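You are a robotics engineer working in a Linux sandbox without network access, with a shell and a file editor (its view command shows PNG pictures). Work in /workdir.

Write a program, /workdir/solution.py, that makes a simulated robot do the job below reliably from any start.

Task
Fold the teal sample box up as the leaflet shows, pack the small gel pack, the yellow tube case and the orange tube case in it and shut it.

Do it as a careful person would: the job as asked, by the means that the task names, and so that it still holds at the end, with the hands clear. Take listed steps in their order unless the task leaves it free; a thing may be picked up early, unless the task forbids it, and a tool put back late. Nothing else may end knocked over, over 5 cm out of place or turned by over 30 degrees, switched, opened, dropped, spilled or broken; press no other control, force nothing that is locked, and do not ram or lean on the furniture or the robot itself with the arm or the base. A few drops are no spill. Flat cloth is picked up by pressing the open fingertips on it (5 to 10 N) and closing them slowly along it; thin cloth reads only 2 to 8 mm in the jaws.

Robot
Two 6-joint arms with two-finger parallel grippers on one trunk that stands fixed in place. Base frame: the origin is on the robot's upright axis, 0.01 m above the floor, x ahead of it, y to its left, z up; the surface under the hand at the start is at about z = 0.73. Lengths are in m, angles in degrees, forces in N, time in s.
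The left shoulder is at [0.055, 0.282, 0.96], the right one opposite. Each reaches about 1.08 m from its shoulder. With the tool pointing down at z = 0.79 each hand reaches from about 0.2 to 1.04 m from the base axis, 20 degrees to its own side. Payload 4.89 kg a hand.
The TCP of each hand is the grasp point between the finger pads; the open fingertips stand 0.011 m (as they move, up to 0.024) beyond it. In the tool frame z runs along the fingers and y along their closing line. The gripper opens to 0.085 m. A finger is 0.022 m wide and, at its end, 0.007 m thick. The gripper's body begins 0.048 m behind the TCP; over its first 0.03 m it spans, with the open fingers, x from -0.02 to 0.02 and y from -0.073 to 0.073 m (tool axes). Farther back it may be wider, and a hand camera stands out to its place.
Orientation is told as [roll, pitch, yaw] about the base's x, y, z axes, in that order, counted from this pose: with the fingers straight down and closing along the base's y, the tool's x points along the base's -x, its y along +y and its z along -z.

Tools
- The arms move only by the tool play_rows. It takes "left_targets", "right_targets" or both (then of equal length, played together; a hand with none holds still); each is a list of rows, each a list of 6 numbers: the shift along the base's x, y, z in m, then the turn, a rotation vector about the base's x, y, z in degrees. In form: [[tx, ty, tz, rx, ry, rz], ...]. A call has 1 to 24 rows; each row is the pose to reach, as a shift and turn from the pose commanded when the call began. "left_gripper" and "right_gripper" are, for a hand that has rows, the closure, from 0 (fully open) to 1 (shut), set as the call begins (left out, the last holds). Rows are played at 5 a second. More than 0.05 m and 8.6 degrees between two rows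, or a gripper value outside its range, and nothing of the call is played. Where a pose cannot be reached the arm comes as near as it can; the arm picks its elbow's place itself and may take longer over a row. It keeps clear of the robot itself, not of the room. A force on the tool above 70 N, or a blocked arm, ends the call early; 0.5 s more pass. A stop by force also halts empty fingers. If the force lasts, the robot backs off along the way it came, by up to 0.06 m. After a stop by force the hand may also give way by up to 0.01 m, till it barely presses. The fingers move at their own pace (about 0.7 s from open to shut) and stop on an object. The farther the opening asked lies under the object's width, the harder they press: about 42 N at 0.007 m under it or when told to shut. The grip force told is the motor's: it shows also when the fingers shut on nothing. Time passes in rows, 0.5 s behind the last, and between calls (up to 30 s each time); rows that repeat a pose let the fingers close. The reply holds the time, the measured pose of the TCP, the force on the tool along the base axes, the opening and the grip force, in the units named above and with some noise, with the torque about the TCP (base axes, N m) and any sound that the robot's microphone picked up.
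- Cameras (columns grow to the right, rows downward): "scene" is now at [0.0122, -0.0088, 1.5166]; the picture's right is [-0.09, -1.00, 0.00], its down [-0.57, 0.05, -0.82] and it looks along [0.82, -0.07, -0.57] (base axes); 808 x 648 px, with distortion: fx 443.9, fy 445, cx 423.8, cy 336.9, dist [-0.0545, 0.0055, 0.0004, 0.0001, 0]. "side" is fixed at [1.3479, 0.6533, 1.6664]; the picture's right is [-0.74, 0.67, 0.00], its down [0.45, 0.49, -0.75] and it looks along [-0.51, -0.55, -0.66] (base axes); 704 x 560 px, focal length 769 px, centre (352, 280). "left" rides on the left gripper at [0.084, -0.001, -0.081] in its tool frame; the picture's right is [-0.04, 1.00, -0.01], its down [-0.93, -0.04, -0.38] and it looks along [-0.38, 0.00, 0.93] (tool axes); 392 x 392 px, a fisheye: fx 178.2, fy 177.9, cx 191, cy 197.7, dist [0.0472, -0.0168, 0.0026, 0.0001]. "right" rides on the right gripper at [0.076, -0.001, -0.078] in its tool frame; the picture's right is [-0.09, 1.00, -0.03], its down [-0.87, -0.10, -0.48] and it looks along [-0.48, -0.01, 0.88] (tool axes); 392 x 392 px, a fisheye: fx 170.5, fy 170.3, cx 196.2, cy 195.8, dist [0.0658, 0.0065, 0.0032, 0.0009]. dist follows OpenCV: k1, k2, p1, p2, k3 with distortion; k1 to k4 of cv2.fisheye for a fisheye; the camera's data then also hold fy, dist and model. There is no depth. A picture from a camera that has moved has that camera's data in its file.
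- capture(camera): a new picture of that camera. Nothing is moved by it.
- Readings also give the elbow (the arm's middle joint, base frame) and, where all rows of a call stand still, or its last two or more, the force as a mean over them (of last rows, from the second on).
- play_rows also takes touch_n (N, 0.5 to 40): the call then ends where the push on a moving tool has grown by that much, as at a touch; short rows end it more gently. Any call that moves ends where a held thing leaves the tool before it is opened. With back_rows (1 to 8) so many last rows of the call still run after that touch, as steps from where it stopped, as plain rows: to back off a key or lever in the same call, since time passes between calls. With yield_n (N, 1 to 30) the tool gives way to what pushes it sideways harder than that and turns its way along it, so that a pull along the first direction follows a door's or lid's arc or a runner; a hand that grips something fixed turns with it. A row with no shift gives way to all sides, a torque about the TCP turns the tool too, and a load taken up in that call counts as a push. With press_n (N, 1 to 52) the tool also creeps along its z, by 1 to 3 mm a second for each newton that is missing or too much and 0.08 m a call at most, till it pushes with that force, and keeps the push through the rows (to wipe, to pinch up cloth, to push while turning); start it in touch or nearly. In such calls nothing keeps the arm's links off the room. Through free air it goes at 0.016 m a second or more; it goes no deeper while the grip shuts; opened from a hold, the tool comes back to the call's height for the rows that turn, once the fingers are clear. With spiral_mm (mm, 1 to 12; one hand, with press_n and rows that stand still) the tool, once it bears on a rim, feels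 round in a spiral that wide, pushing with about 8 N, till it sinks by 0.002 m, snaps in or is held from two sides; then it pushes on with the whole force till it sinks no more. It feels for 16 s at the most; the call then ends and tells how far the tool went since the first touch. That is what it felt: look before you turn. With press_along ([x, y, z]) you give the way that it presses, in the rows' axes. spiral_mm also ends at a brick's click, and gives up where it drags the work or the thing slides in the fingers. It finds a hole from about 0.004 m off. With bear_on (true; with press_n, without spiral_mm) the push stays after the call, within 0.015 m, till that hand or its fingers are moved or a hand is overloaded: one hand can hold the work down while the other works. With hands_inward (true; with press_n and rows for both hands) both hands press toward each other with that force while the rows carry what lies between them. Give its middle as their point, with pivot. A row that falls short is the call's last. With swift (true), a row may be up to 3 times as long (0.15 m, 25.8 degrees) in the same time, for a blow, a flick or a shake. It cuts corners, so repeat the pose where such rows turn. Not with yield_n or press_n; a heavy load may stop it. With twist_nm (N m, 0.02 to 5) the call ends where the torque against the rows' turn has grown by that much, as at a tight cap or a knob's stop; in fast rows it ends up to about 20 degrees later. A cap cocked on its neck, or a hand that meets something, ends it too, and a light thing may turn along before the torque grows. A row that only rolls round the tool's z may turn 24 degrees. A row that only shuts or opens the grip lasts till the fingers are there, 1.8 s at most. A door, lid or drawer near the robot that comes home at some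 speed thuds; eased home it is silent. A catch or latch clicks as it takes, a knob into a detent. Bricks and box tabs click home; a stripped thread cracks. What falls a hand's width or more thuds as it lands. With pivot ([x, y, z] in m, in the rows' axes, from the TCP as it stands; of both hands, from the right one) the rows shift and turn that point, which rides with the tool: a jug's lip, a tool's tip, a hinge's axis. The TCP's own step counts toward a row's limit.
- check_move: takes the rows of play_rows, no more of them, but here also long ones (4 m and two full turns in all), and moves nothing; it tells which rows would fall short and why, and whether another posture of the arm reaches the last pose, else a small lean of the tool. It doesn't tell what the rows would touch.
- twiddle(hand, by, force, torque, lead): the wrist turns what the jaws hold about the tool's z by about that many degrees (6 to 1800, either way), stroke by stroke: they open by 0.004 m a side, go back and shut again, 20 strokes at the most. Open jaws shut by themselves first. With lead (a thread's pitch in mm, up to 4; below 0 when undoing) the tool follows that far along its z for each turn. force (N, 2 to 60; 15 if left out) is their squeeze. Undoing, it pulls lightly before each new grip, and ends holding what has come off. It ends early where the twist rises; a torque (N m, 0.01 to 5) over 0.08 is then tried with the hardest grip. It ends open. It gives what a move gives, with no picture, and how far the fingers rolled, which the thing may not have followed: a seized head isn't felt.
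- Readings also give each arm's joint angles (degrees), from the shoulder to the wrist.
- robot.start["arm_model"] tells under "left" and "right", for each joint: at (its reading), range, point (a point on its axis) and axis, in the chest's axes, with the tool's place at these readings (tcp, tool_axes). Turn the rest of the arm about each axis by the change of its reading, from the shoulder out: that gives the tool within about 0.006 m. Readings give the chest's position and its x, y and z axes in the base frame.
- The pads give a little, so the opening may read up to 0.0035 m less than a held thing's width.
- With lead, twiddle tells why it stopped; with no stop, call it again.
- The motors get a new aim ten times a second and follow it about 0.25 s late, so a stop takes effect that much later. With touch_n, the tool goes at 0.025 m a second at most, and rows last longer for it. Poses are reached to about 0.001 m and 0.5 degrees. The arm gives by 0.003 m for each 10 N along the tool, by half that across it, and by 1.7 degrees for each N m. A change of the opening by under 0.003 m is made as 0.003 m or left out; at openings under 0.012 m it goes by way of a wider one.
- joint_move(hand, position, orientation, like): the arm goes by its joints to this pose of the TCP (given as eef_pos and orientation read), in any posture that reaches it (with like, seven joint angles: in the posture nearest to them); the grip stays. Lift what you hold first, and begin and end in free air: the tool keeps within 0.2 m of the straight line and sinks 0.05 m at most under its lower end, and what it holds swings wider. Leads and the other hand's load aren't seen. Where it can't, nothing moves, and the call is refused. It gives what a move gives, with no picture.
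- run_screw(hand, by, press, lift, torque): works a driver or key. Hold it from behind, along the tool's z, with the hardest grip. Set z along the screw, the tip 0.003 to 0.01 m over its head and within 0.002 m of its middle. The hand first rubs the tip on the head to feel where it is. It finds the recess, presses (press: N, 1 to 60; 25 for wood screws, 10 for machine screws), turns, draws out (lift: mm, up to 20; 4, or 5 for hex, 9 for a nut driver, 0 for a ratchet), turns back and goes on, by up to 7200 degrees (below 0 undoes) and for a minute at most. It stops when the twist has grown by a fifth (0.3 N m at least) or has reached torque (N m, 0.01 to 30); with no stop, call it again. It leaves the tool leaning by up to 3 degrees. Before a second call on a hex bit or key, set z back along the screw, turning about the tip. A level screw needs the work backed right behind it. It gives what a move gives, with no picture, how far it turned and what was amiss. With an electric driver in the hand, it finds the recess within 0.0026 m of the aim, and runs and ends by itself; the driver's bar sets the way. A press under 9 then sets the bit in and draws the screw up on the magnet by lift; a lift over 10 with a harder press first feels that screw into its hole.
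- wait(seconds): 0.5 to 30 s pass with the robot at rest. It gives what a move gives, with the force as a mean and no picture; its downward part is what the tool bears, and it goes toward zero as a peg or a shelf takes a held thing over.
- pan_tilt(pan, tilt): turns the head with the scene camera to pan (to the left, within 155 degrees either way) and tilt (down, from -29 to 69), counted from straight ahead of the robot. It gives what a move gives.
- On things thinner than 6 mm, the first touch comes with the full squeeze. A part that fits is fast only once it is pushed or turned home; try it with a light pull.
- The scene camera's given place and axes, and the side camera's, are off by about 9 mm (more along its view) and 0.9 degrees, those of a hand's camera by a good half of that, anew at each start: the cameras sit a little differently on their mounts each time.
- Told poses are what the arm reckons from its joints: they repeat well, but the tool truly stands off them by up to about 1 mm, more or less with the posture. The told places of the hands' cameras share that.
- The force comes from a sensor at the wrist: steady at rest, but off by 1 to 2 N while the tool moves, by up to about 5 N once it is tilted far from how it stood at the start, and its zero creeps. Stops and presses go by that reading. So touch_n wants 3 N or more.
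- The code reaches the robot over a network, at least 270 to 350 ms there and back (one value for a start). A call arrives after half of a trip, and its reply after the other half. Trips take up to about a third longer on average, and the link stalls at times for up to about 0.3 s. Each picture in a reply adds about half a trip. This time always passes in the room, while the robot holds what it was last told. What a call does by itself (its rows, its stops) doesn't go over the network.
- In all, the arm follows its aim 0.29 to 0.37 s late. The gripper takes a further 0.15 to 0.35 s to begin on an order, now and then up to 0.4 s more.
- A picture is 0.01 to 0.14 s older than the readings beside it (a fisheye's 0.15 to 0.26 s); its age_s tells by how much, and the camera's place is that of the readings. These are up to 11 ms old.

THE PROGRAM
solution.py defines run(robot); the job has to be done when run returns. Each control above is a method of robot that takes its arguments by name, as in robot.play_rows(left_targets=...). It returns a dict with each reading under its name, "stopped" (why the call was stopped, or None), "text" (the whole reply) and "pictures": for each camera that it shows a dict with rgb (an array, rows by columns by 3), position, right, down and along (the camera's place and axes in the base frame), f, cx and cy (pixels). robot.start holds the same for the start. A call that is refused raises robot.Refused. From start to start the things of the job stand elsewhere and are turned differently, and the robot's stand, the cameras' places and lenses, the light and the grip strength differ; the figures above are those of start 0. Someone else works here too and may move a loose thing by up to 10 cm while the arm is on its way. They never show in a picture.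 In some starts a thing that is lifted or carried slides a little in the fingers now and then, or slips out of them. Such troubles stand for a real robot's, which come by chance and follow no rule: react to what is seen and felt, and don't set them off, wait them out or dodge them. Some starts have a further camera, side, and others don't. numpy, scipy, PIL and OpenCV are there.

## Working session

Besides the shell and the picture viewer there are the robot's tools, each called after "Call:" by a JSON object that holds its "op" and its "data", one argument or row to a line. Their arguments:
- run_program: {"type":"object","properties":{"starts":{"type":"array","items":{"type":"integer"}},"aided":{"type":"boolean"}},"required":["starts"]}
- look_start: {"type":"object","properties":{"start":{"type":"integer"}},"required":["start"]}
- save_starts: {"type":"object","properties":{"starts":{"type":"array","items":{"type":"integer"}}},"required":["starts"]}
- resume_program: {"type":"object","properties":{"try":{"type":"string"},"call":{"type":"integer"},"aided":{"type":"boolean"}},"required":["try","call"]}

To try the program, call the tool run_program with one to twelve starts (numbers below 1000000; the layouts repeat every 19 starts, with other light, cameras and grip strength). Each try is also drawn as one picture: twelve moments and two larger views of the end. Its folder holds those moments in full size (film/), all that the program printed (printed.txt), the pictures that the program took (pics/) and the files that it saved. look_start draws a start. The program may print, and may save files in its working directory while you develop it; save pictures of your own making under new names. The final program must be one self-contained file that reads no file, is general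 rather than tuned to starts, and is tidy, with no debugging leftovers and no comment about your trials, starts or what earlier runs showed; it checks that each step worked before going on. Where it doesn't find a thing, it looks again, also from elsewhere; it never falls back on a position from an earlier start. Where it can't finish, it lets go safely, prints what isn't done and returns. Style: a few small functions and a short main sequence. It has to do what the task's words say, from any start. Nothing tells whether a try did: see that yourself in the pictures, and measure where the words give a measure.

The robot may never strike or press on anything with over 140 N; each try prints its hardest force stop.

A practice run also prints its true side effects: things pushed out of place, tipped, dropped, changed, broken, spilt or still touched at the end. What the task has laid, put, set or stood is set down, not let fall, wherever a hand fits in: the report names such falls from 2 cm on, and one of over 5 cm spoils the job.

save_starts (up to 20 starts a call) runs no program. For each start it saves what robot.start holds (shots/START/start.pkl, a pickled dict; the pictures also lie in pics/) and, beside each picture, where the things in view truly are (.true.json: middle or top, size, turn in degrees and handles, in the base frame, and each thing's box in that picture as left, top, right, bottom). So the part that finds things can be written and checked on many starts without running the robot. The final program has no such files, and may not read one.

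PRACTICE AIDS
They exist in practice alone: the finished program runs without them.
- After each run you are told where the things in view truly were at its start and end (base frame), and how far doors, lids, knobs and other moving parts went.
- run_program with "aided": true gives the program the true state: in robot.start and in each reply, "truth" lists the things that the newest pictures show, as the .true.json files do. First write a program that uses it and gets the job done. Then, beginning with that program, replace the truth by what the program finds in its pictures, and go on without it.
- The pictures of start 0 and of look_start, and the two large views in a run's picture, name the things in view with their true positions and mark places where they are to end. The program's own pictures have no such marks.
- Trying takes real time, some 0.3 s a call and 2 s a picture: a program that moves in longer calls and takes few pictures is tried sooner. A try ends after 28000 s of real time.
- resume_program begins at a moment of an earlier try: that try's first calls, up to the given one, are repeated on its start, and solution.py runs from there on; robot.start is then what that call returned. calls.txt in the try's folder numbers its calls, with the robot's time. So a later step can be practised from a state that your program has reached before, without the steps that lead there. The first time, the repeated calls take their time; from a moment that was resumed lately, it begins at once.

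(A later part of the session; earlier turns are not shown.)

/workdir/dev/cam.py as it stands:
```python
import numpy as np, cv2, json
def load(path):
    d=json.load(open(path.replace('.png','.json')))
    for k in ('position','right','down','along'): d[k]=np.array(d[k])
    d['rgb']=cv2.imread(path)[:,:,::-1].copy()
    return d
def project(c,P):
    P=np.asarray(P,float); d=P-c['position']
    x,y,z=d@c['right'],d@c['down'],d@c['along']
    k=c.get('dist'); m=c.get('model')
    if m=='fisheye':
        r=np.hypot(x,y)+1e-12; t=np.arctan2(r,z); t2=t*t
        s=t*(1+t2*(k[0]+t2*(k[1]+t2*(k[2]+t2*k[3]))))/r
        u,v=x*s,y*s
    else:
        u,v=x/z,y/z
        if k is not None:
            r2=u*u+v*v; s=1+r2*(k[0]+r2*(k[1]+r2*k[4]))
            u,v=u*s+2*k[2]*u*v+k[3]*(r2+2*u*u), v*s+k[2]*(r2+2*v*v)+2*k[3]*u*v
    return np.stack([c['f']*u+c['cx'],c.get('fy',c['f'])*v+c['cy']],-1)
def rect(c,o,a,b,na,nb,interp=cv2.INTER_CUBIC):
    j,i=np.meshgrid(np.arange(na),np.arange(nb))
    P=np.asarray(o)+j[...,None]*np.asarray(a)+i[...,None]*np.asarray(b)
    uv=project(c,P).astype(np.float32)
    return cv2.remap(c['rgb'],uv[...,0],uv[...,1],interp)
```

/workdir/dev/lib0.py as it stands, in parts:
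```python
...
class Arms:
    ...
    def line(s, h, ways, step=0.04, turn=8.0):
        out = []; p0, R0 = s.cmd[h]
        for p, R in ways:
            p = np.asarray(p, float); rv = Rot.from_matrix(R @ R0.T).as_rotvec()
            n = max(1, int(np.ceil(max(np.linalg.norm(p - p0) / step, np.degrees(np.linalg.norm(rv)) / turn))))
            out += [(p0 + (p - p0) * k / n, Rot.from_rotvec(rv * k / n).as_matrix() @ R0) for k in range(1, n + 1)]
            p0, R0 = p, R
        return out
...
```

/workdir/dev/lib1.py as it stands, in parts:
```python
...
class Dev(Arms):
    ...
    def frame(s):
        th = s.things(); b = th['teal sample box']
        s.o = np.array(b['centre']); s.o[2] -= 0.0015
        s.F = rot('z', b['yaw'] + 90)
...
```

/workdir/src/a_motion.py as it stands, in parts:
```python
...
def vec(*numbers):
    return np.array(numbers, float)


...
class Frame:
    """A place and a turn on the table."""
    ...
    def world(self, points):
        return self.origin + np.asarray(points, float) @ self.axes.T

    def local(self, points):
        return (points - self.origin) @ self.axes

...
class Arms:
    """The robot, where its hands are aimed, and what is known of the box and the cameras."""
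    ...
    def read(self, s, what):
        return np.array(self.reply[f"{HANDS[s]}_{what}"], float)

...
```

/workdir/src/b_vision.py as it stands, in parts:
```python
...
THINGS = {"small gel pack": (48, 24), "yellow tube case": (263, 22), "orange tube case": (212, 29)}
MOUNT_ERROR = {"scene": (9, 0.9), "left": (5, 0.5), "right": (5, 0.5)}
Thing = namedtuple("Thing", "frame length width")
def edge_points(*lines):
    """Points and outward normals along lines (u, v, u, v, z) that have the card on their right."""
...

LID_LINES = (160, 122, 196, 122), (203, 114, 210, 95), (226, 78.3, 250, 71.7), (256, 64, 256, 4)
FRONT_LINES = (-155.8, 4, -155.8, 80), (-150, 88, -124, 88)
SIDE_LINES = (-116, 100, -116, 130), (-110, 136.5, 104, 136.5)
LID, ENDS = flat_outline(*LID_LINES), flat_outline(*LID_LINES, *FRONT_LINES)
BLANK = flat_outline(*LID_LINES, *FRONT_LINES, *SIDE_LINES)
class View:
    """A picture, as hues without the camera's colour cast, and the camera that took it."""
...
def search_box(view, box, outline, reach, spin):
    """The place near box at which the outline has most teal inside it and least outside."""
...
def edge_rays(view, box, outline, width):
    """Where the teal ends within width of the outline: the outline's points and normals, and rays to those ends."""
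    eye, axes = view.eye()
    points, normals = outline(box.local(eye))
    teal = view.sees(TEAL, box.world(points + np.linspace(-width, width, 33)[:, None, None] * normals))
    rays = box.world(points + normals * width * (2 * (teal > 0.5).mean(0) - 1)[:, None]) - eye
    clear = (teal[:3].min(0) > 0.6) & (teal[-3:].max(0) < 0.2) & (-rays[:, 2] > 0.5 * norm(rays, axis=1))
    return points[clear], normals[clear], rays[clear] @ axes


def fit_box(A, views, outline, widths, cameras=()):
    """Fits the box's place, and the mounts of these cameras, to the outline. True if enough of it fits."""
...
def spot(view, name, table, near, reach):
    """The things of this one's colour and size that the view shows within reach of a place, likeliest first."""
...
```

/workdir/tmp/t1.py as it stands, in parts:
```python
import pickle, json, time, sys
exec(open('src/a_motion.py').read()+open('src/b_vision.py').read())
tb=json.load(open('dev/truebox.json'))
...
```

Call:
{"op": "run_program", "data": {
  "starts": [1,2,7,10,16],
  "aided": true
}}

```text
start 1: the program ran to its end; ended at 52 s after 22 calls; force stops 0; side effects: none; picture: runs/039_start1/film.png
truly, at the start (base frame, m): teal sample box middle [0.701, 0.084, 0.733], turned -120.0 degrees; small gel pack middle [0.698, 0.306, 0.74]; teal sample box inside top [0.703, 0.083, 0.734], turned -120.0 degrees; yellow tube case middle [0.68, -0.154, 0.741], turned 62.0 degrees; orange tube case middle [0.83, -0.162, 0.741], turned 169.0 degrees; teal sample box right back ear middle [0.716, -0.057, 0.733], turned to 0.0 degrees (shut 90.0, open 0.0); teal sample box right side middle [0.644, -0.015, 0.733], turned to 0.0 degrees (shut 90.0, open 0.0); teal sample box right lid wing middle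 [0.792, -0.089, 0.733], turned to 0.0 degrees (shut 90.0, open 0.0); teal sample box left front ear middle [0.684, 0.226, 0.733], turned to -0.0 degrees (shut 90.0, open 0.0); teal sample box right front ear middle [0.569, 0.029, 0.733], turned to -0.0 degrees (shut 90.0, open 0.0); teal sample box inner wall middle [0.584, 0.153, 0.733], turned to 0.0 degrees (shut 90.0, open 0.0); teal sample box wall top middle [0.606, 0.14, 0.733], turned to -0.0 degrees (shut 90.0, open 0.0); teal sample box back wall middle [0.774, 0.041, 0.733], turned to -0.0 degrees (shut 90.0, open 0.0); teal sample box front wall middle [0.629, 0.127, 0.733], turned to -0.0 degrees (shut 90.0, open 0.0); teal sample box lid middle [0.842, 0.001, 0.733], turned to -0.0 degrees (shut 90.0, open 0.0); teal sample box left side middle [0.759, 0.182, 0.733], turned to 0.0 degrees (shut 90.0, open 0.0)
truly, at the end (base frame, m): teal sample box middle [0.701, 0.084, 0.733], turned -120.0 degrees; small gel pack middle [0.698, 0.306, 0.74]; teal sample box inside top [0.703, 0.083, 0.734], turned -120.0 degrees; yellow tube case middle [0.68, -0.154, 0.741], turned 62.0 degrees; orange tube case middle [0.83, -0.162, 0.741], turned 169.0 degrees; teal sample box right lid wing middle [0.792, -0.089, 0.733], turned to 0.0 degrees (shut 90.0, open 0.0); teal sample box left front ear middle [0.684, 0.226, 0.733], turned to 0.0 degrees (shut 90.0, open 0.0); teal sample box left side middle [0.759, 0.182, 0.733], turned to -0.0 degrees (shut 90.0, open 0.0); teal sample box lid flap middle [0.907, -0.036, 0.733], turned to 0.0 degrees (shut 90.0, open 0.0); teal sample box right back ear middle [0.716, -0.057, 0.733], turned to 0.0 degrees (shut 90.0, open 0.0); teal sample box lid middle [0.842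, 0.001, 0.733], turned to 0.0 degrees (shut 90.0, open 0.0); teal sample box wall top middle [0.606, 0.14, 0.733], turned to -0.0 degrees (shut 90.0, open 0.0); teal sample box inner wall middle [0.584, 0.153, 0.733], turned to -0.0 degrees (shut 90.0, open 0.0); teal sample box front wall middle [0.629, 0.127, 0.733], turned to 0.0 degrees (shut 90.0, open 0.0); teal sample box back wall middle [0.774, 0.041, 0.733], turned to -0.0 degrees (shut 90.0, open 0.0); teal sample box left back ear middle [0.831, 0.14, 0.733], turned to 0.0 degrees (shut 90.0, open 0.0)
truly, parts that move: teal sample box right back ear turns from 90 (shut) to 0 (open) degrees: 0 at the start, 0 to 0 on the way, 0 at the end; teal sample box right side turns from 90 (shut) to 0 (open) degrees: 0 at the start, 0 to 0 on the way, 0 at the end; teal sample box right lid wing turns from 90 (shut) to 0 (open) degrees: 0 at the start, 0 to 0 on the way, 0 at the end; teal sample box left front ear turns from 90 (shut) to 0 (open) degrees: -0 at the start, -0 to -0 on the way, 0 at the end; teal sample box right front ear turns from 90 (shut) to 0 (open) degrees: -0 at the start, -0 to -0 on the way, -0 at the end; teal sample box inner wall turns from 90 (shut) to 0 (open) degrees: 0 at the start, 0 to 0 on the way, -0 at the end; teal sample box wall top turns from 90 (shut) to 0 (open) degrees: -0 at the start, -0 to -0 on the way, -0 at the end; teal sample box back wall turns from 90 (shut) to 0 (open) degrees: -0 at the start, -0 to -0 on the way, -0 at the end

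start 2: the program ran to its end; ended at 50 s after 22 calls; force stops 0; side effects: none; picture: runs/039_start2/film.png
truly, at the start (base frame, m): teal sample box middle [0.709, 0.044, 0.739], turned -53.0 degrees; small gel pack middle [0.687, 0.228, 0.746]; teal sample box inside top [0.71, 0.045, 0.74], turned -53.0 degrees; yellow tube case middle [0.673, -0.23, 0.747], turned 22.0 degrees; orange tube case middle [0.878, -0.172, 0.747], turned -68.0 degrees; teal sample box left front ear middle [0.571, 0.082, 0.739], turned to -0.0 degrees (shut 90.0, open 0.0); teal sample box left side middle [0.64, 0.135, 0.739], turned to 0.0 degrees (shut 90.0, open 0.0); teal sample box right front ear middle [0.709, -0.099, 0.739], turned to -0.0 degrees (shut 90.0, open 0.0); teal sample box left back ear middle [0.707, 0.185, 0.739], turned to 0.0 degrees (shut 90.0, open 0.0); teal sample box front wall middle [0.642, -0.007, 0.739], turned to -0.0 degrees (shut 90.0, open 0.0); teal sample box wall top middle [0.621, -0.023, 0.739], turned to -0.0 degrees (shut 90.0, open 0.0); teal sample box inner wall middle [0.601, -0.038, 0.739], turned to 0.0 degrees (shut 90.0, open 0.0); teal sample box right side middle [0.778, -0.047, 0.739], turned to 0.0 degrees (shut 90.0, open 0.0); teal sample box left lid wing middle [0.779, 0.227, 0.739], turned to 0.0 degrees (shut 90.0, open 0.0); teal sample box back wall middle [0.776, 0.095, 0.739], turned to -0.0 degrees (shut 90.0, open 0.0)
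truly, at the end (base frame, m): teal sample box middle [0.709, 0.044, 0.739], turned -53.0 degrees; small gel pack middle [0.687, 0.228, 0.746]; teal sample box inside top [0.71, 0.045, 0.74], turned -53.0 degrees; yellow tube case middle [0.673, -0.23, 0.747], turned 22.0 degrees; orange tube case middle [0.878, -0.172, 0.747], turned -68.0 degrees; teal sample box left back ear middle [0.707, 0.185, 0.739], turned to 0.0 degrees (shut 90.0, open 0.0); teal sample box left lid wing middle [0.779, 0.227, 0.739], turned to 0.0 degrees (shut 90.0, open 0.0); teal sample box left side middle [0.64, 0.135, 0.739], turned to 0.0 degrees (shut 90.0, open 0.0); teal sample box right side middle [0.778, -0.047, 0.739], turned to 0.0 degrees (shut 90.0, open 0.0); teal sample box back wall middle [0.776, 0.095, 0.739], turned to -0.0 degrees (shut 90.0, open 0.0); teal sample box lid middle [0.839, 0.142, 0.739], turned to -0.0 degrees (shut 90.0, open 0.0); teal sample box right back ear middle [0.844, 0.004, 0.739], turned to 0.0 degrees (shut 90.0, open 0.0); teal sample box right front ear middle [0.709, -0.099, 0.739], turned to 0.0 degrees (shut 90.0, open 0.0); teal sample box left front ear middle [0.571, 0.082, 0.739], turned to 0.0 degrees (shut 90.0, open 0.0); teal sample box lid flap middle [0.899, 0.187, 0.739], turned to 0.0 degrees (shut 90.0, open 0.0); teal sample box right lid wing middle [0.904, 0.062, 0.739], turned to 0.0 degrees (shut 90.0, open 0.0)
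truly, parts that move: teal sample box left front ear turns from 90 (shut) to 0 (open) degrees: -0 at the start, -0 to -0 on the way, 0 at the end; teal sample box left side turns from 90 (shut) to 0 (open) degrees: 0 at the start, 0 to 0 on the way, 0 at the end; teal sample box right front ear turns from 90 (shut) to 0 (open) degrees: -0 at the start, -0 to -0 on the way, 0 at the end; teal sample box left back ear turns from 90 (shut) to 0 (open) degrees: 0 at the start, 0 to 0 on the way, 0 at the end; teal sample box front wall turns from 90 (shut) to 0 (open) degrees: -0 at the start, -0 to -0 on the way, 0 at the end; teal sample box wall top turns from 90 (shut) to 0 (open) degrees: -0 at the start, -0 to -0 on the way, -0 at the end; teal sample box inner wall turns from 90 (shut) to 0 (open) degrees: 0 at the start, 0 to 0 on the way, -0 at the end; teal sample box right side turns from 90 (shut) to 0 (open) degrees: 0 at the start, 0 to 0 on the way, 0 at the end

start 7: the program ran to its end; ended at 49 s after 22 calls; force stops 0; side effects: none; picture: runs/039_start7/film.png
truly, at the start (base frame, m): teal sample box middle [0.758, -0.122, 0.736], turned -102.0 degrees; small gel pack middle [0.683, 0.133, 0.743]; teal sample box inside top [0.76, -0.122, 0.737], turned -102.0 degrees; yellow tube case middle [0.776, -0.345, 0.744], turned 175.0 degrees; orange tube case middle [0.558, -0.349, 0.744], turned -172.0 degrees; teal sample box left front ear middle [0.697, 0.007, 0.736], turned to -0.0 degrees (shut 90.0, open 0.0); teal sample box inner wall middle [0.626, -0.094, 0.736], turned to 0.0 degrees (shut 90.0, open 0.0); teal sample box wall top middle [0.651, -0.099, 0.736], turned to -0.0 degrees (shut 90.0, open 0.0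); teal sample box front wall middle [0.676, -0.105, 0.736], turned to -0.0 degrees (shut 90.0, open 0.0); teal sample box left side middle [0.782, -0.01, 0.736], turned to 0.0 degrees (shut 90.0, open 0.0); teal sample box right front ear middle [0.65, -0.216, 0.736], turned to -0.0 degrees (shut 90.0, open 0.0); teal sample box right side middle [0.735, -0.234, 0.736], turned to 0.0 degrees (shut 90.0, open 0.0); teal sample box left back ear middle [0.864, -0.028, 0.736], turned to 0.0 degrees (shut 90.0, open 0.0); teal sample box back wall middle [0.841, -0.139, 0.736], turned to -0.0 degrees (shut 90.0, open 0.0); teal sample box right back ear middle [0.817, -0.251, 0.736], turned to 0.0 degrees (shut 90.0, open 0.0)
truly, at the end (base frame, m): teal sample box middle [0.759, -0.122, 0.736], turned -102.0 degrees; small gel pack middle [0.683, 0.133, 0.743]; teal sample box inside top [0.76, -0.122, 0.737], turned -102.0 degrees; yellow tube case middle [0.776, -0.345, 0.744], turned 175.0 degrees; orange tube case middle [0.558, -0.349, 0.744], turned -172.0 degrees; teal sample box left front ear middle [0.697, 0.007, 0.736], turned to -0.0 degrees (shut 90.0, open 0.0); teal sample box right front ear middle [0.65, -0.216, 0.736], turned to -0.0 degrees (shut 90.0, open 0.0); teal sample box left side middle [0.782, -0.01, 0.736], turned to 0.0 degrees (shut 90.0, open 0.0); teal sample box right side middle [0.735, -0.234, 0.736], turned to -0.0 degrees (shut 90.0, open 0.0); teal sample box inner wall middle [0.626, -0.094, 0.736], turned to 0.0 degrees (shut 90.0, open 0.0); teal sample box wall top middle [0.651, -0.099, 0.736], turned to 0.0 degrees (shut 90.0, open 0.0); teal sample box front wall middle [0.676, -0.105, 0.736], turned to -0.0 degrees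 (shut 90.0, open 0.0); teal sample box left back ear middle [0.864, -0.028, 0.736], turned to 0.0 degrees (shut 90.0, open 0.0); teal sample box right back ear middle [0.817, -0.251, 0.736], turned to 0.0 degrees (shut 90.0, open 0.0); teal lab t-shirt middle [0.925, 0.345, 0.78], its own corners (two of the hem, then the upper outer ends) [[0.974, 0.44, 0.736], [0.953, 0.41, 0.736], [0.892, 0.445, 0.765], [0.906, 0.443, 0.738]], the middle of its top edge [0.899, 0.289, 0.813], 12% lying open; teal sample box back wall middle [0.841, -0.139, 0.736], turned to -0.0 degrees (shut 90.0, open 0.0)
truly, parts that move: teal sample box left front ear turns from 90 (shut) to 0 (open) degrees: -0 at the start, -0 to -0 on the way, -0 at the end; teal sample box inner wall turns from 90 (shut) to 0 (open) degrees: 0 at the start, 0 to 0 on the way, 0 at the end; teal sample box wall top turns from 90 (shut) to 0 (open) degrees: -0 at the start, -0 to -0 on the way, 0 at the end; teal sample box front wall turns from 90 (shut) to 0 (open) degrees: -0 at the start, -0 to -0 on the way, -0 at the end; teal sample box left side turns from 90 (shut) to 0 (open) degrees: 0 at the start, 0 to 0 on the way, 0 at the end; teal sample box right front ear turns from 90 (shut) to 0 (open) degrees: -0 at the start, -0 to -0 on the way, -0 at the end; teal sample box right side turns from 90 (shut) to 0 (open) degrees: 0 at the start, 0 to 0 on the way, -0 at the end; teal sample box left back ear turns from 90 (shut) to 0 (open) degrees: 0 at the start, 0 to 0 on the way, 0 at the end

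start 10: the program ran to its end; ended at 49 s after 22 calls; force stops 0; side effects: none; picture: runs/039_start10/film.png
truly, at the start (base frame, m): teal sample box middle [0.701, 0.041, 0.746], turned -85.0 degrees; small gel pack middle [0.664, 0.206, 0.754]; teal sample box inside top [0.703, 0.041, 0.747], turned -85.0 degrees; yellow tube case middle [0.536, -0.187, 0.754], turned 157.0 degrees; orange tube case middle [0.767, -0.227, 0.754], turned -80.0 degrees; teal sample box left front ear middle [0.605, 0.148, 0.746], turned to -0.0 degrees (shut 90.0, open 0.0); teal sample box inner wall middle [0.566, 0.03, 0.746], turned to 0.0 degrees (shut 90.0, open 0.0); teal sample box wall top middle [0.591, 0.032, 0.746], turned to -0.0 degrees (shut 90.0, open 0.0); teal sample box front wall middle [0.617, 0.034, 0.746], turned to -0.0 degrees (shut 90.0, open 0.0); teal sample box left side middle [0.692, 0.155, 0.746], turned to 0.0 degrees (shut 90.0, open 0.0); teal sample box right front ear middle [0.624, -0.08, 0.746], turned to -0.0 degrees (shut 90.0, open 0.0); teal sample box left back ear middle [0.775, 0.162, 0.746], turned to 0.0 degrees (shut 90.0, open 0.0); teal sample box right side middle [0.711, -0.073, 0.746], turned to 0.0 degrees (shut 90.0, open 0.0); teal sample box back wall middle [0.785, 0.048, 0.746], turned to -0.0 degrees (shut 90.0, open 0.0); teal sample box left lid wing middle [0.858, 0.158, 0.746], turned to 0.0 degrees (shut 90.0, open 0.0); teal sample box right back ear middle [0.794, -0.065, 0.746], turned to 0.0 degrees (shut 90.0, open 0.0)
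truly, at the end (base frame, m): teal sample box middle [0.701, 0.041, 0.746], turned -85.0 degrees; small gel pack middle [0.664, 0.206, 0.754]; teal sample box inside top [0.703, 0.041, 0.747], turned -85.0 degrees; yellow tube case middle [0.536, -0.187, 0.754], turned 157.0 degrees; orange tube case middle [0.767, -0.227, 0.754], turned -80.0 degrees; teal sample box left side middle [0.692, 0.155, 0.746], turned to 0.0 degrees (shut 90.0, open 0.0); teal sample box left front ear middle [0.605, 0.148, 0.746], turned to -0.0 degrees (shut 90.0, open 0.0); teal sample box left back ear middle [0.775, 0.162, 0.746], turned to 0.0 degrees (shut 90.0, open 0.0); teal sample box right back ear middle [0.794, -0.065, 0.746], turned to 0.0 degrees (shut 90.0, open 0.0); teal sample box right side middle [0.711, -0.073, 0.746], turned to 0.0 degrees (shut 90.0, open 0.0); teal sample box front wall middle [0.617, 0.034, 0.746], turned to -0.0 degrees (shut 90.0, open 0.0); teal sample box wall top middle [0.591, 0.032, 0.746], turned to 0.0 degrees (shut 90.0, open 0.0); teal sample box back wall middle [0.785, 0.048, 0.746], turned to -0.0 degrees (shut 90.0, open 0.0); teal sample box left lid wing middle [0.858, 0.158, 0.746], turned to 0.0 degrees (shut 90.0, open 0.0); teal sample box inner wall middle [0.566, 0.03, 0.746], turned to 0.0 degrees (shut 90.0, open 0.0); teal sample box right front ear middle [0.624, -0.08, 0.746], turned to -0.0 degrees (shut 90.0, open 0.0)
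truly, parts that move: teal sample box left front ear turns from 90 (shut) to 0 (open) degrees: -0 at the start, -0 to -0 on the way, -0 at the end; teal sample box inner wall turns from 90 (shut) to 0 (open) degrees: 0 at the start, 0 to 0 on the way, 0 at the end; teal sample box wall top turns from 90 (shut) to 0 (open) degrees: -0 at the start, -0 to -0 on the way, 0 at the end; teal sample box front wall turns from 90 (shut) to 0 (open) degrees: -0 at the start, -0 to -0 on the way, -0 at the end; teal sample box left side turns from 90 (shut) to 0 (open) degrees: 0 at the start, 0 to 0 on the way, 0 at the end; teal sample box right front ear turns from 90 (shut) to 0 (open) degrees: -0 at the start, -0 to -0 on the way, -0 at the end; teal sample box left back ear turns from 90 (shut) to 0 (open) degrees: 0 at the start, 0 to 0 on the way, 0 at the end; teal sample box right side turns from 90 (shut) to 0 (open) degrees: 0 at the start, 0 to 0 on the way, 0 at the end

start 16: the program ran to its end; ended at 50 s after 22 calls; force stops 0; side effects: none; picture: runs/039_start16/film.png
truly, at the start (base frame, m): teal sample box middle [0.651, 0.208, 0.747], turned -64.0 degrees; small gel pack middle [0.617, 0.404, 0.756]; teal sample box inside top [0.652, 0.208, 0.749], turned -64.0 degrees; yellow tube case middle [0.751, -0.049, 0.757], turned -169.0 degrees; orange tube case middle [0.577, -0.072, 0.757], turned 55.0 degrees; teal sample box left front ear middle [0.523, 0.272, 0.747], turned to -0.0 degrees (shut 90.0, open 0.0); teal sample box left side middle [0.601, 0.31, 0.747], turned to 0.0 degrees (shut 90.0, open 0.0); teal sample box right front ear middle [0.623, 0.067, 0.747], turned to -0.0 degrees (shut 90.0, open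 0.0); teal sample box left back ear middle [0.676, 0.347, 0.747], turned to 0.0 degrees (shut 90.0, open 0.0); teal sample box right side middle [0.701, 0.105, 0.747], turned to 0.0 degrees (shut 90.0, open 0.0); teal sample box front wall middle [0.575, 0.171, 0.747], turned to -0.0 degrees (shut 90.0, open 0.0); teal sample box wall top middle [0.552, 0.159, 0.747], turned to -0.0 degrees (shut 90.0, open 0.0); teal sample box inner wall middle [0.529, 0.148, 0.747], turned to 0.0 degrees (shut 90.0, open 0.0); teal sample box left lid wing middle [0.754, 0.374, 0.747], turned to 0.0 degrees (shut 90.0, open 0.0); teal sample box back wall middle [0.726, 0.245, 0.747], turned to -0.0 degrees (shut 90.0, open 0.0); teal sample box right back ear middle [0.776, 0.142, 0.747], turned to 0.0 degrees (shut 90.0, open 0.0)
truly, at the end (base frame, m): teal sample box middle [0.651, 0.208, 0.747], turned -64.0 degrees; small gel pack middle [0.617, 0.404, 0.756]; teal sample box inside top [0.652, 0.208, 0.749], turned -64.0 degrees; yellow tube case middle [0.751, -0.049, 0.757], turned -169.0 degrees; orange tube case middle [0.577, -0.072, 0.757], turned 55.0 degrees; teal sample box left back ear middle [0.676, 0.347, 0.747], turned to 0.0 degrees (shut 90.0, open 0.0); teal sample box left side middle [0.601, 0.31, 0.747], turned to 0.0 degrees (shut 90.0, open 0.0); teal sample box left lid wing middle [0.754, 0.374, 0.747], turned to 0.0 degrees (shut 90.0, open 0.0); teal sample box right front ear middle [0.623, 0.067, 0.747], turned to -0.0 degrees (shut 90.0, open 0.0); teal sample box left front ear middle [0.523, 0.272, 0.747], turned to -0.0 degrees (shut 90.0, open 0.0); teal sample box back wall middle [0.726, 0.245, 0.747], turned to -0.0 degrees (shut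 90.0, open 0.0); teal sample box right side middle [0.701, 0.105, 0.747], turned to 0.0 degrees (shut 90.0, open 0.0); teal sample box lid middle [0.797, 0.28, 0.747], turned to -0.0 degrees (shut 90.0, open 0.0); teal sample box inner wall middle [0.529, 0.148, 0.747], turned to 0.0 degrees (shut 90.0, open 0.0); teal sample box wall top middle [0.552, 0.159, 0.747], turned to 0.0 degrees (shut 90.0, open 0.0); teal sample box front wall middle [0.575, 0.171, 0.747], turned to -0.0 degrees (shut 90.0, open 0.0)
truly, parts that move: teal sample box left front ear turns from 90 (shut) to 0 (open) degrees: -0 at the start, -0 to -0 on the way, -0 at the end; teal sample box left side turns from 90 (shut) to 0 (open) degrees: 0 at the start, 0 to 0 on the way, 0 at the end; teal sample box right front ear turns from 90 (shut) to 0 (open) degrees: -0 at the start, -0 to -0 on the way, -0 at the end; teal sample box left back ear turns from 90 (shut) to 0 (open) degrees: 0 at the start, 0 to 0 on the way, 0 at the end; teal sample box right side turns from 90 (shut) to 0 (open) degrees: 0 at the start, 0 to 0 on the way, 0 at the end; teal sample box front wall turns from 90 (shut) to 0 (open) degrees: -0 at the start, -0 to -0 on the way, -0 at the end; teal sample box wall top turns from 90 (shut) to 0 (open) degrees: -0 at the start, -0 to -0 on the way, 0 at the end; teal sample box inner wall turns from 90 (shut) to 0 (open) degrees: 0 at the start, 0 to 0 on the way, 0 at the end
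```

```bash
cd /workdir && for d in runs/039*; do echo $d; grep -E "fit|spot|touch" $d/log.txt | cut -c1-230; done; python3 - <<'E'
from PIL import Image
import glob
fs=sorted(glob.glob('runs/039_start2/pics/*.png')); print([f[-13:] for f in fs])
M=Image.new('RGB',(1568,1176))
k=0
for d in ('2','7','16'):
    fs=sorted(glob.glob('runs/039_start%s/pics/*.png'%d))
    sc=[f for f in fs if 'scene' in f][-1]; h=[f for f in fs if 'left' in f or 'right' in f]
    for f in (sc,h[-7],h[-4],h[-1]):
        a=Image.open(f)
        if 'scene' in f: a=a.crop((150,90,650,590)).resize((392,392))
        M.paste(a,(392*(k%4),392*(k//4))); k+=1
M.save('tmp/a.png')
E
```

```text
runs/039_start1
 15.3 survey L(-0 -0 -2) F(0.6 0.3 1.4)   stopped in row 20 (left hand): touch on the row's lin
      fit True [150, 110, 104, 124, 144] moved (4.5 -3.6 -0.1) ERR (-1.1 0.2 -1.1 0.3) (16.3 -6.0 26.7 -0.0 -0.5 0.0) (-0.9 -0.6 0.6 0.6 -0.1 0.1) (5.2 9.9 -1.8 -0.3 -0.1 -0.6)
      spot scene sma (-114 188) y34 80x45.4 ERR (1.9 1.2 9.6)
      spot left sma (-114 189) y33 78x43.6 ERR (1.6 0.4 9.6)
      spot scene yel (102 -216) y2 83x41.0 ERR (-0.2 1.0 10.6) y0.3 (37 79 19)
      spot right yel (103 -215) y3 79x39.5 ERR (1.1 1.7 10.6) y-0.6 (37 79 19)
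      spot scene ora (233 -147) y-71 82x41.9 (-163 -262) y7 54x40.4 ERR (-1.9 -2.3 10.6) y-0.3 (37 79 19)
      spot right ora (234 -148) y-71 80x39.1 ERR (-0.8 -2.0 10.6) y0.3 (37 79 19)
runs/039_start10
 14.9 survey L(-0 -0 12) F(0.0 0.2 1.3)   stopped in row 15 (left hand): touch on the row's lin
      fit True [151, 104, 98, 121, 99] moved (-22.0 7.7 -1.1) ERR (0.3 0.3 -0.4 0.1) (-10.7 -2.7 -4.1 -0.8 0.3 -1.2) (-7.0 2.4 -3.6 0.2 1.0 -0.4) (3.3 0.7 -1.5 -0.1 -0.2 -0.4)
      spot scene sma (-23 166) y-8 80x45.6 ERR (0.5 -0.8 9.9)
      spot left sma (-23 165) y-8 77x43.9 ERR (0.8 -2.2 9.9)
      spot scene yel (-181 -213) y62 79x39.4 ERR (-1.8 2.9 9.9) y0.2 (35 75 20)
      spot right yel (-185 -212) y62 76x37.2 ERR (-0.4 -1.5 9.9) y-0.1 (35 75 20)
      spot scene ora (44 -271) y6 79x38.2 (-340 -99) y85 62x35.6 ERR (-2.1 -1.5 9.9) y-0.6 (35 75 20)
      spot right ora (44 -271) y5 76x38.0 ERR (-1.5 -2.2 9.9) y0.5 (35 75 20)
runs/039_start16
 13.9 survey L(-0 -0 13) F(-0.4 -0.2 1.4)   stopped in row 15 (left hand): touch on the row's lin
      fit True [152, 109, 116, 127, 150] moved (11.3 3.8 2.4) ERR (-1.0 -0.4 -0.5 0.3) (-0.3 -10.9 -1.8 -0.3 -0.6 0.1) (2.5 3.3 -0.3 -0.1 0.4 0.2) (2.3 -1.5 2.9 0.1 0.3 -0.8)
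      spot scene sma (56 191) y-20 81x44.0 ERR (1.7 0.9 11.0)
      spot left sma (57 190) y-21 79x43.7 ERR (0.8 1.0 11.0)
      spot scene yel (-23 -273) y74 73x37.9 (-388 -345) y-58 103x15.3 ERR (-1.1 0.2 12.0) y0.4 (33 70 21)
      spot right yel (-24 -274) y75 72x34.4 ERR (-0.5 -1.4 12.0) y-0.3 (33 70 21)
      spot scene ora (-186 -219) y-61 73x36.7 (-327 -63) y66 54x41.0 ERR (3.1 2.0 12.0) y-0.3 (33 70 21)
      spot right ora (-188 -219) y-61 71x35.4 ERR (1.8 0.8 12.0) y-0.5 (33 70 21)
runs/039_start2
 14.9 survey L(-0 -0 6) F(0.3 -0.7 1.1)   stopped in row 17 (left hand): touch on the row's lin
      fit True [150, 104, 105, 118, 114] moved (-20.1 3.2 1.0) ERR (-0.8 0.3 0.7 -0.1) (-0.6 -2.4 8.4 -0.9 0.7 -1.0) (7.0 1.9 -10.1 0.2 -0.2 0.6) (2.4 6.8 3.1 0.4 -0.4 -0.4)
      spot scene sma (92 160) y-29 74x42.3 ERR (1.5 1.0 7.8)
      spot left sma (93 159) y-31 73x41.6 ERR (0.8 1.2 7.8)
      spot scene yel (-192 -195) y75 72x36.1 ERR (-2.6 0.2 8.8) y0.2 (32 69 20)
      spot right yel (-195 -196) y75 70x34.8 ERR (-1.4 -2.5 8.8) y-0.4 (32 69 20)
      spot scene ora (6 -272) y-15 72x35.1 (-296 62) y-63 59x36.6 ERR (0.9 -1.8 8.8) y-0.1 (32 69 20)
      spot right ora (7 -273) y-16 70x35.3 ERR (-1.0 -1.6 8.8) y1.2 (32 69 20)
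runs/039_start7
 15.4 survey L(0 -0 2) F(0.2 0.6 0.7) box(-12 -5 1) y0 t0  stopped in row 18 (left hand): touch on the row's lin
      fit True [143, 101, 111, 108, 128] moved (-13.1 -4.7 0.1) ERR (-0.3 0.3 -0.3 0.1) (4.4 -9.9 0.9 -1.0 0.1 -0.2) (-6.1 2.3 1.3 0.8 0.2 0.2) (-0.3 0.6 8.3 0.7 -0.2 -0.4)
      spot scene sma (-124 232) y5 73x41.2 ERR (1.8 -1.9 8.8)
      spot left sma (-126 231) y5 71x41.3 (-19 365) y52 102x13.9 ERR (0.3 -2.5 8.8)
      spot scene yel (63 -213) y-83 74x37.8 ERR (-1.6 -0.1 9.8) y-0.2 (34 72 20)
      spot right yel (61 -214) y-83 72x35.0 ERR (-0.7 -1.9 9.8) y-0.4 (34 72 20)
      spot scene ora (-147 -264) y-71 74x37.5 (-352 -101) y-24 65x38.0 ERR (1.0 2.4 9.8) y0.4 (34 72 20)
      spot right ora (-151 -263) y-69 72x34.9 ERR (-1.0 -2.0 9.8) y-0.7 (34 72 20)
['/000_left.png', '000_right.png', '000_scene.png', '/000_side.png', '003_scene.png', '010_scene.png', '/012_left.png', '013_right.png', '/017_left.png', '018_right.png', '021_scene.png', '/023_left.png', '026_right.png', '028_right.png']
```

View /workdir/tmp/a.png

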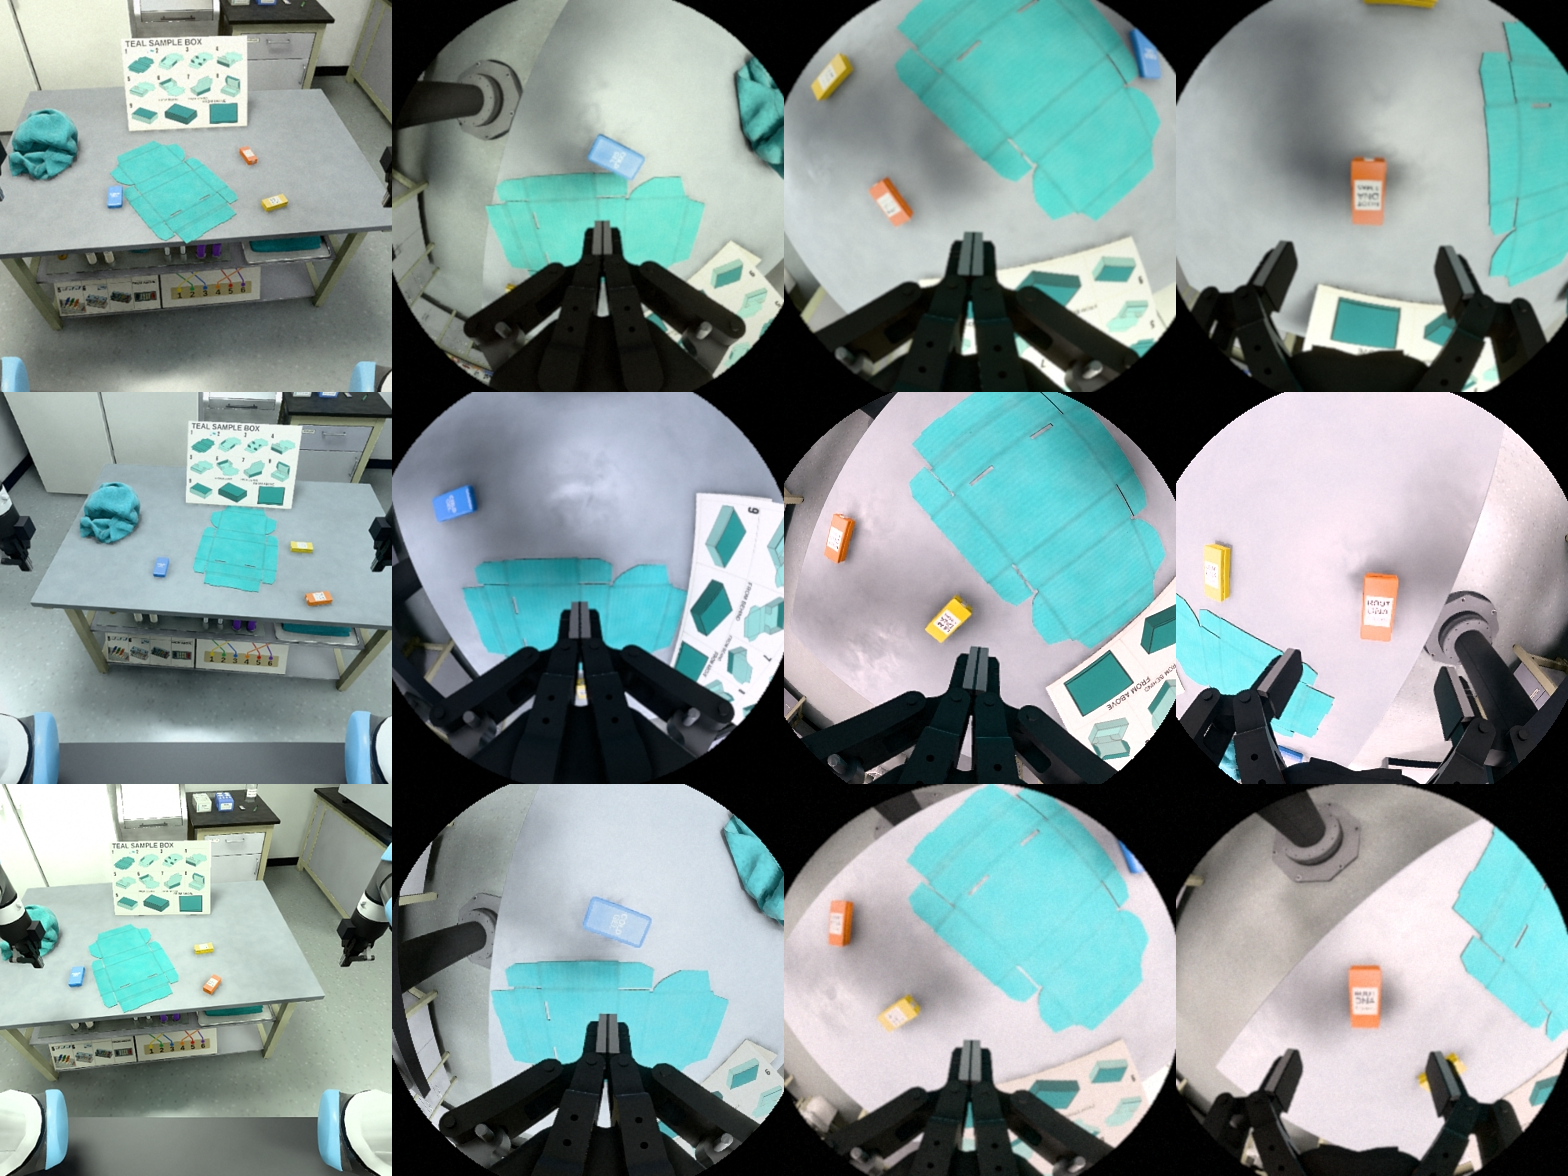

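```bash
cd /workdir && cat > dev/offline.py <<'E'
import pickle, json, glob, sys
sys.path.insert(0,'/workdir/dev')
import cam
exec(''.join(open(f).read() for f in sorted(glob.glob('/workdir/src/[a-z]_*.py'))))
tb=json.load(open('/workdir/dev/truebox.json'))
class Fake:
    start=pickle.load(open('/workdir/shots/0/start.pkl','rb'))
    def capture(s,camera): return {'pictures':{camera:cam.load(s.file)}}
def view(A,f):
    A.robot.file=f
    return View(A,f.split('_')[-1][:-4])
def state_at(run,t):
    rows=[json.loads(l) for l in open(run+'/aims.txt')]
    st=[r for r in rows if r[0]<=t+.05][-1][1]
    A=Arms(Fake()); A.box=Frame(*st['box']); A.mounts={k:np.array(x) for k,x in st['mounts'].items()}
    return A
E
cat > tmp/t2.py <<'E'
exec(open('dev/offline.py').read())
from PIL import Image
res={}; ims=[]
lines=[*LID_LINES,*FRONT_LINES,*SIDE_LINES]
for run in sorted(glob.glob('runs/039*')):
    A=state_at(run,999)
    fs=sorted(glob.glob(run+'/pics/*.png'))[5:10]
    for f in fs:
        v=view(A,f); P,N,R=edge_rays(v,A.box,BLANK,5)
        eye,ax=v.eye(); eye=A.box.local(eye); R=R@ax.T@A.box.axes
        m=((eye+R*(P-eye)[:,2:]/R[:,2:]-P)*N).sum(1)
        facing=((eye-P)*N).sum(1)>0
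        for p,x,fc in zip(P,m,facing): res.setdefault((round(p[0]),abs(round(p[1]))),{}).setdefault((v.camera=='scene',bool(fc)),[]).append(x)
        if f is fs[-1] or f is fs[-2]:
            s=1 if v.camera=='left' else -1
            ims.append(cam.rect({**v.data,'position':v.eye()[0],**dict(zip(('right','down','along'),v.eye()[1].T))},A.box.world((-170,150*s,3)),A.box.axes[:,0]/3,-s*A.box.axes[:,1]/3,1320,480))
P,_=edge_points(*[(*l,3) for l in lines])
print(' '.join('%d,%d:%s'%(round(p[0]),round(p[1]),'/'.join('%.1f'%np.median(res[round(p[0]),round(p[1])].get(k,[np.nan])) for k in ((False,False),(False,True)))) for p in P if (round(p[0]),round(p[1])) in res))
a=np.median(ims,0).astype(np.uint8).copy()
for p in P: cv2.circle(a,(int((p[0]+170)*3),int((150-p[1])*3)),1,(255,0,0),-1)
Image.fromarray(a).save('tmp/a.png')
E
python3 tmp/t2.py
```

```text
160,122:1.4/1.2 166,122:1.3/1.1 172,122:1.4/1.1 178,122:1.1/1.1 184,122:1.2/0.9 190,122:1.2/1.1 196,122:0.9/0.5 203,114:-0.7/nan 205,108:-0.5/nan 208,101:-0.4/nan 210,95:-0.4/nan 226,78:1.1/0.9 232,77:1.0/0.8 238,75:0.7/0.5 244,73:0.5/0.0 250,72:0.4/-0.3 256,64:0.0/nan 256,57:-0.1/nan 256,51:-0.1/nan 256,44:-0.1/nan 256,37:-0.1/nan 256,31:-0.1/nan 256,24:0.1/nan 256,17:0.1/nan 256,11:0.2/nan 256,4:0.2/nan -156,4:-0.5/nan -156,11:-0.4/nan -156,18:-0.2/nan -156,25:-0.4/nan -156,32:0.2/nan -156,39:2.3/nan -156,45:2.4/nan -156,52:2.5/nan -156,59:2.3/nan -156,66:1.7/nan -156,73:-0.1/nan -156,80:-0.5/nan -150,88:-1.4/-0.6 -144,88:-0.9/-0.1 -137,88:-0.9/0.2 -130,88:-1.2/0.9 -124,88:-0.2/1.2 -116,100:-0.1/nan -116,106:-0.1/nan -116,112:-0.1/nan -116,118:-0.1/nan -116,124:-0.7/nan -103,136:-0.8/nan -96,136:-1.7/-2.0 -89,136:-1.2/-1.2 -82,136:-1.2/-1.5 -75,136:-1.4/-1.4 -69,136:-1.4/-1.4 -62,136:-1.4/-1.4 -55,136:0.1/0.2 -48,136:0.2/0.1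 -41,136:0.2/0.4 -34,136:0.4/0.3 -27,136:0.2/0.2 -20,136:0.2/0.3 -13,136:0.2/0.2 -6,136:0.2/-0.1 0,136:0.2/0.2 7,136:0.1/0.2 14,136:0.4/0.1 21,136:0.2/-0.1 28,136:0.2/0.0 35,136:0.1/-0.1 42,136:0.1/-0.1 49,136:-0.1/-0.1 56,136:-0.4/-0.4 63,136:-2.0/-2.3 69,136:-2.0/-2.0 76,136:-2.0/-2.3 83,136:-2.0/-2.1 90,136:-2.4/-2.9 97,136:-2.4/nan
```

View /workdir/tmp/a.png

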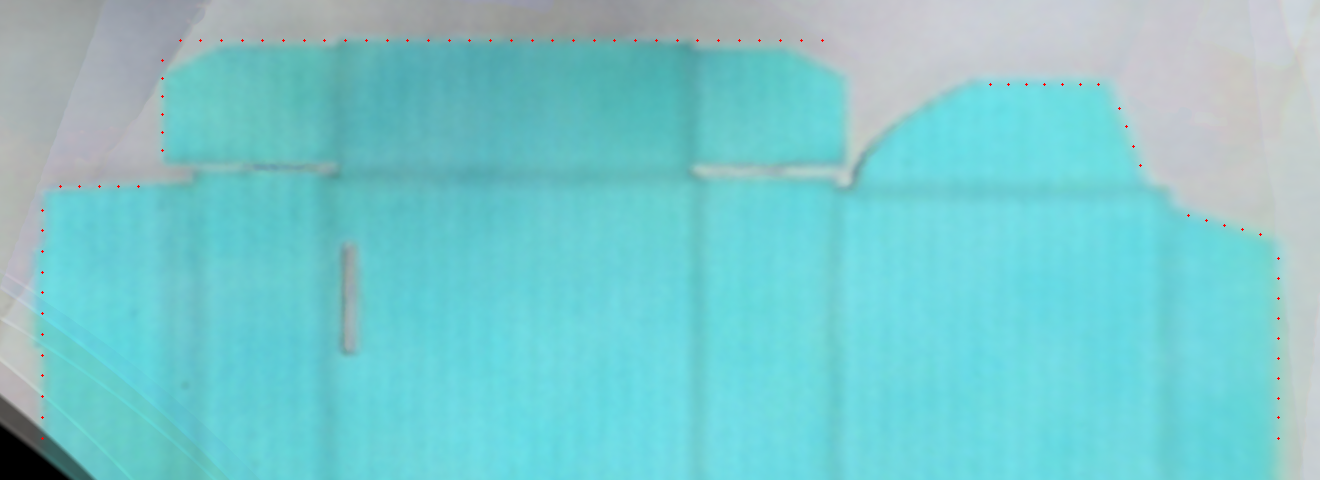

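```bash
cd /workdir && python3 - <<'E'
s=open('src/b_vision.py').read()
a=s.index('LID_LINES ='); b=s.index('LID, ENDS')
s=s[:a]+'''LID_LINES = (160, 123, 195, 123), (202.3, 114, 209.5, 95), (226, 79, 250, 72), (256, 64, 256, 4)
FRONT_LINES = (-156.4, 4, -156.4, 28), (-156.4, 73, -156.4, 80), (-150, 87, -124, 88)
SIDE_LINES = (-116.3, 100, -116.3, 120), (-94, 135, -62, 135), (-54, 136.5, 54, 136.5), (64, 134.5, 88, 134.5)
'''+s[b:]
s=s.replace('''    rays = box.world(points + normals * width * (2 * (teal > 0.5).mean(0) - 1)[:, None]) - eye
''','''    beyond = width * (2 * (teal > 0.5).mean(0) - 1) - BLUR
    rays = box.world(points + normals * beyond[:, None]) - eye
''').replace('''MOUNT_ERROR =''','''BLUR = 0.8  # how far a colour seems to reach beyond its thing
MOUNT_ERROR =''')
open('src/b_vision.py','w').write(s)
E
cat > tmp/t3.py <<'E'
exec(open('dev/offline.py').read())
from PIL import Image
for run in sorted(glob.glob('runs/039*')):
    A=state_at(run,999); T=vec(*tb[run.split('start')[1]]); T=Frame(1000*T[:3],T[3])
    fs=sorted(glob.glob(run+'/pics/*.png'))
    fit_box(A,[view(A,f) for f in fs[5:10]],BLANK,(9,6,5),list(A.mounts))
    tr={t['name']:t for q in json.load(open(run+'/truths.json')) for t in q}
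    out=[]
    for n,f in zip(THINGS,fs[11:]):
        c=1000*vec(*tr[n]['centre']); q=spot(view(A,f),n,A.box.origin[2],c,170)[0]
        out.append((A.box.local(q.frame.origin)-A.box.local(c))[:2].round(1))
    print(run,T.local(A.box.origin).round(1),round(A.box.yaw-T.yaw,2),*out)
# leaflet and table edge for all layouts
M=Image.new('RGB',(5*300,4*300))
for k in range(19):
    A=Arms(Fake()); T=vec(*tb[str(k)]); T=Frame(1000*T[:3]-1.5*Z,T[3]); 
    v=view(A,'shots/%d/pics/000_scene.png'%k)
    A.box=search_box(v,T,BLANK,60,6); fit_box(A,[v],BLANK,(16,8,5))
    o=A.box.origin
    a=cam.rect({**v.data,'position':v.eye()[0]},o+vec(450,375,0),-2.5*Y,-2.5*X,300,300).copy()
    for x in (300,-200): cv2.line(a,(0,int((450-x)/2.5)),(300,int((450-x)/2.5)),(255,0,0),1)
    cv2.putText(a,str(k),(5,290),0,.7,(255,0,255),2)
    M.paste(Image.fromarray(a),(300*(k%5),300*(k//5)))
M.save('tmp/a.png')
E
python3 tmp/t3.py
```

```text
runs/039_start1 [-0.3 -0.1 -2.6] 0.32 [-1.8 -0.1] [-0.2 -0.7] [ 0.5 -0.3]
runs/039_start10 [ 0.6  0.3 -1.9] 0.14 [0.  0.5] [ 0.4 -0.5] [0.6 0.4]
runs/039_start16 [-0.2 -0.1 -2. ] 0.36 [-1.2  1.4] [0.5 0.1] [ 0.1 -1.3]
runs/039_start2 [-0.2  0.3 -0.8] -0.09 [-0.9  1.5] [-0.2  0.6] [ 0.  -0.4]
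runs/039_start7 [ 0.3  0.3 -1.8] 0.07 [-0.7  0.7] [0.3 0.1] [-0.2 -0. ]
```

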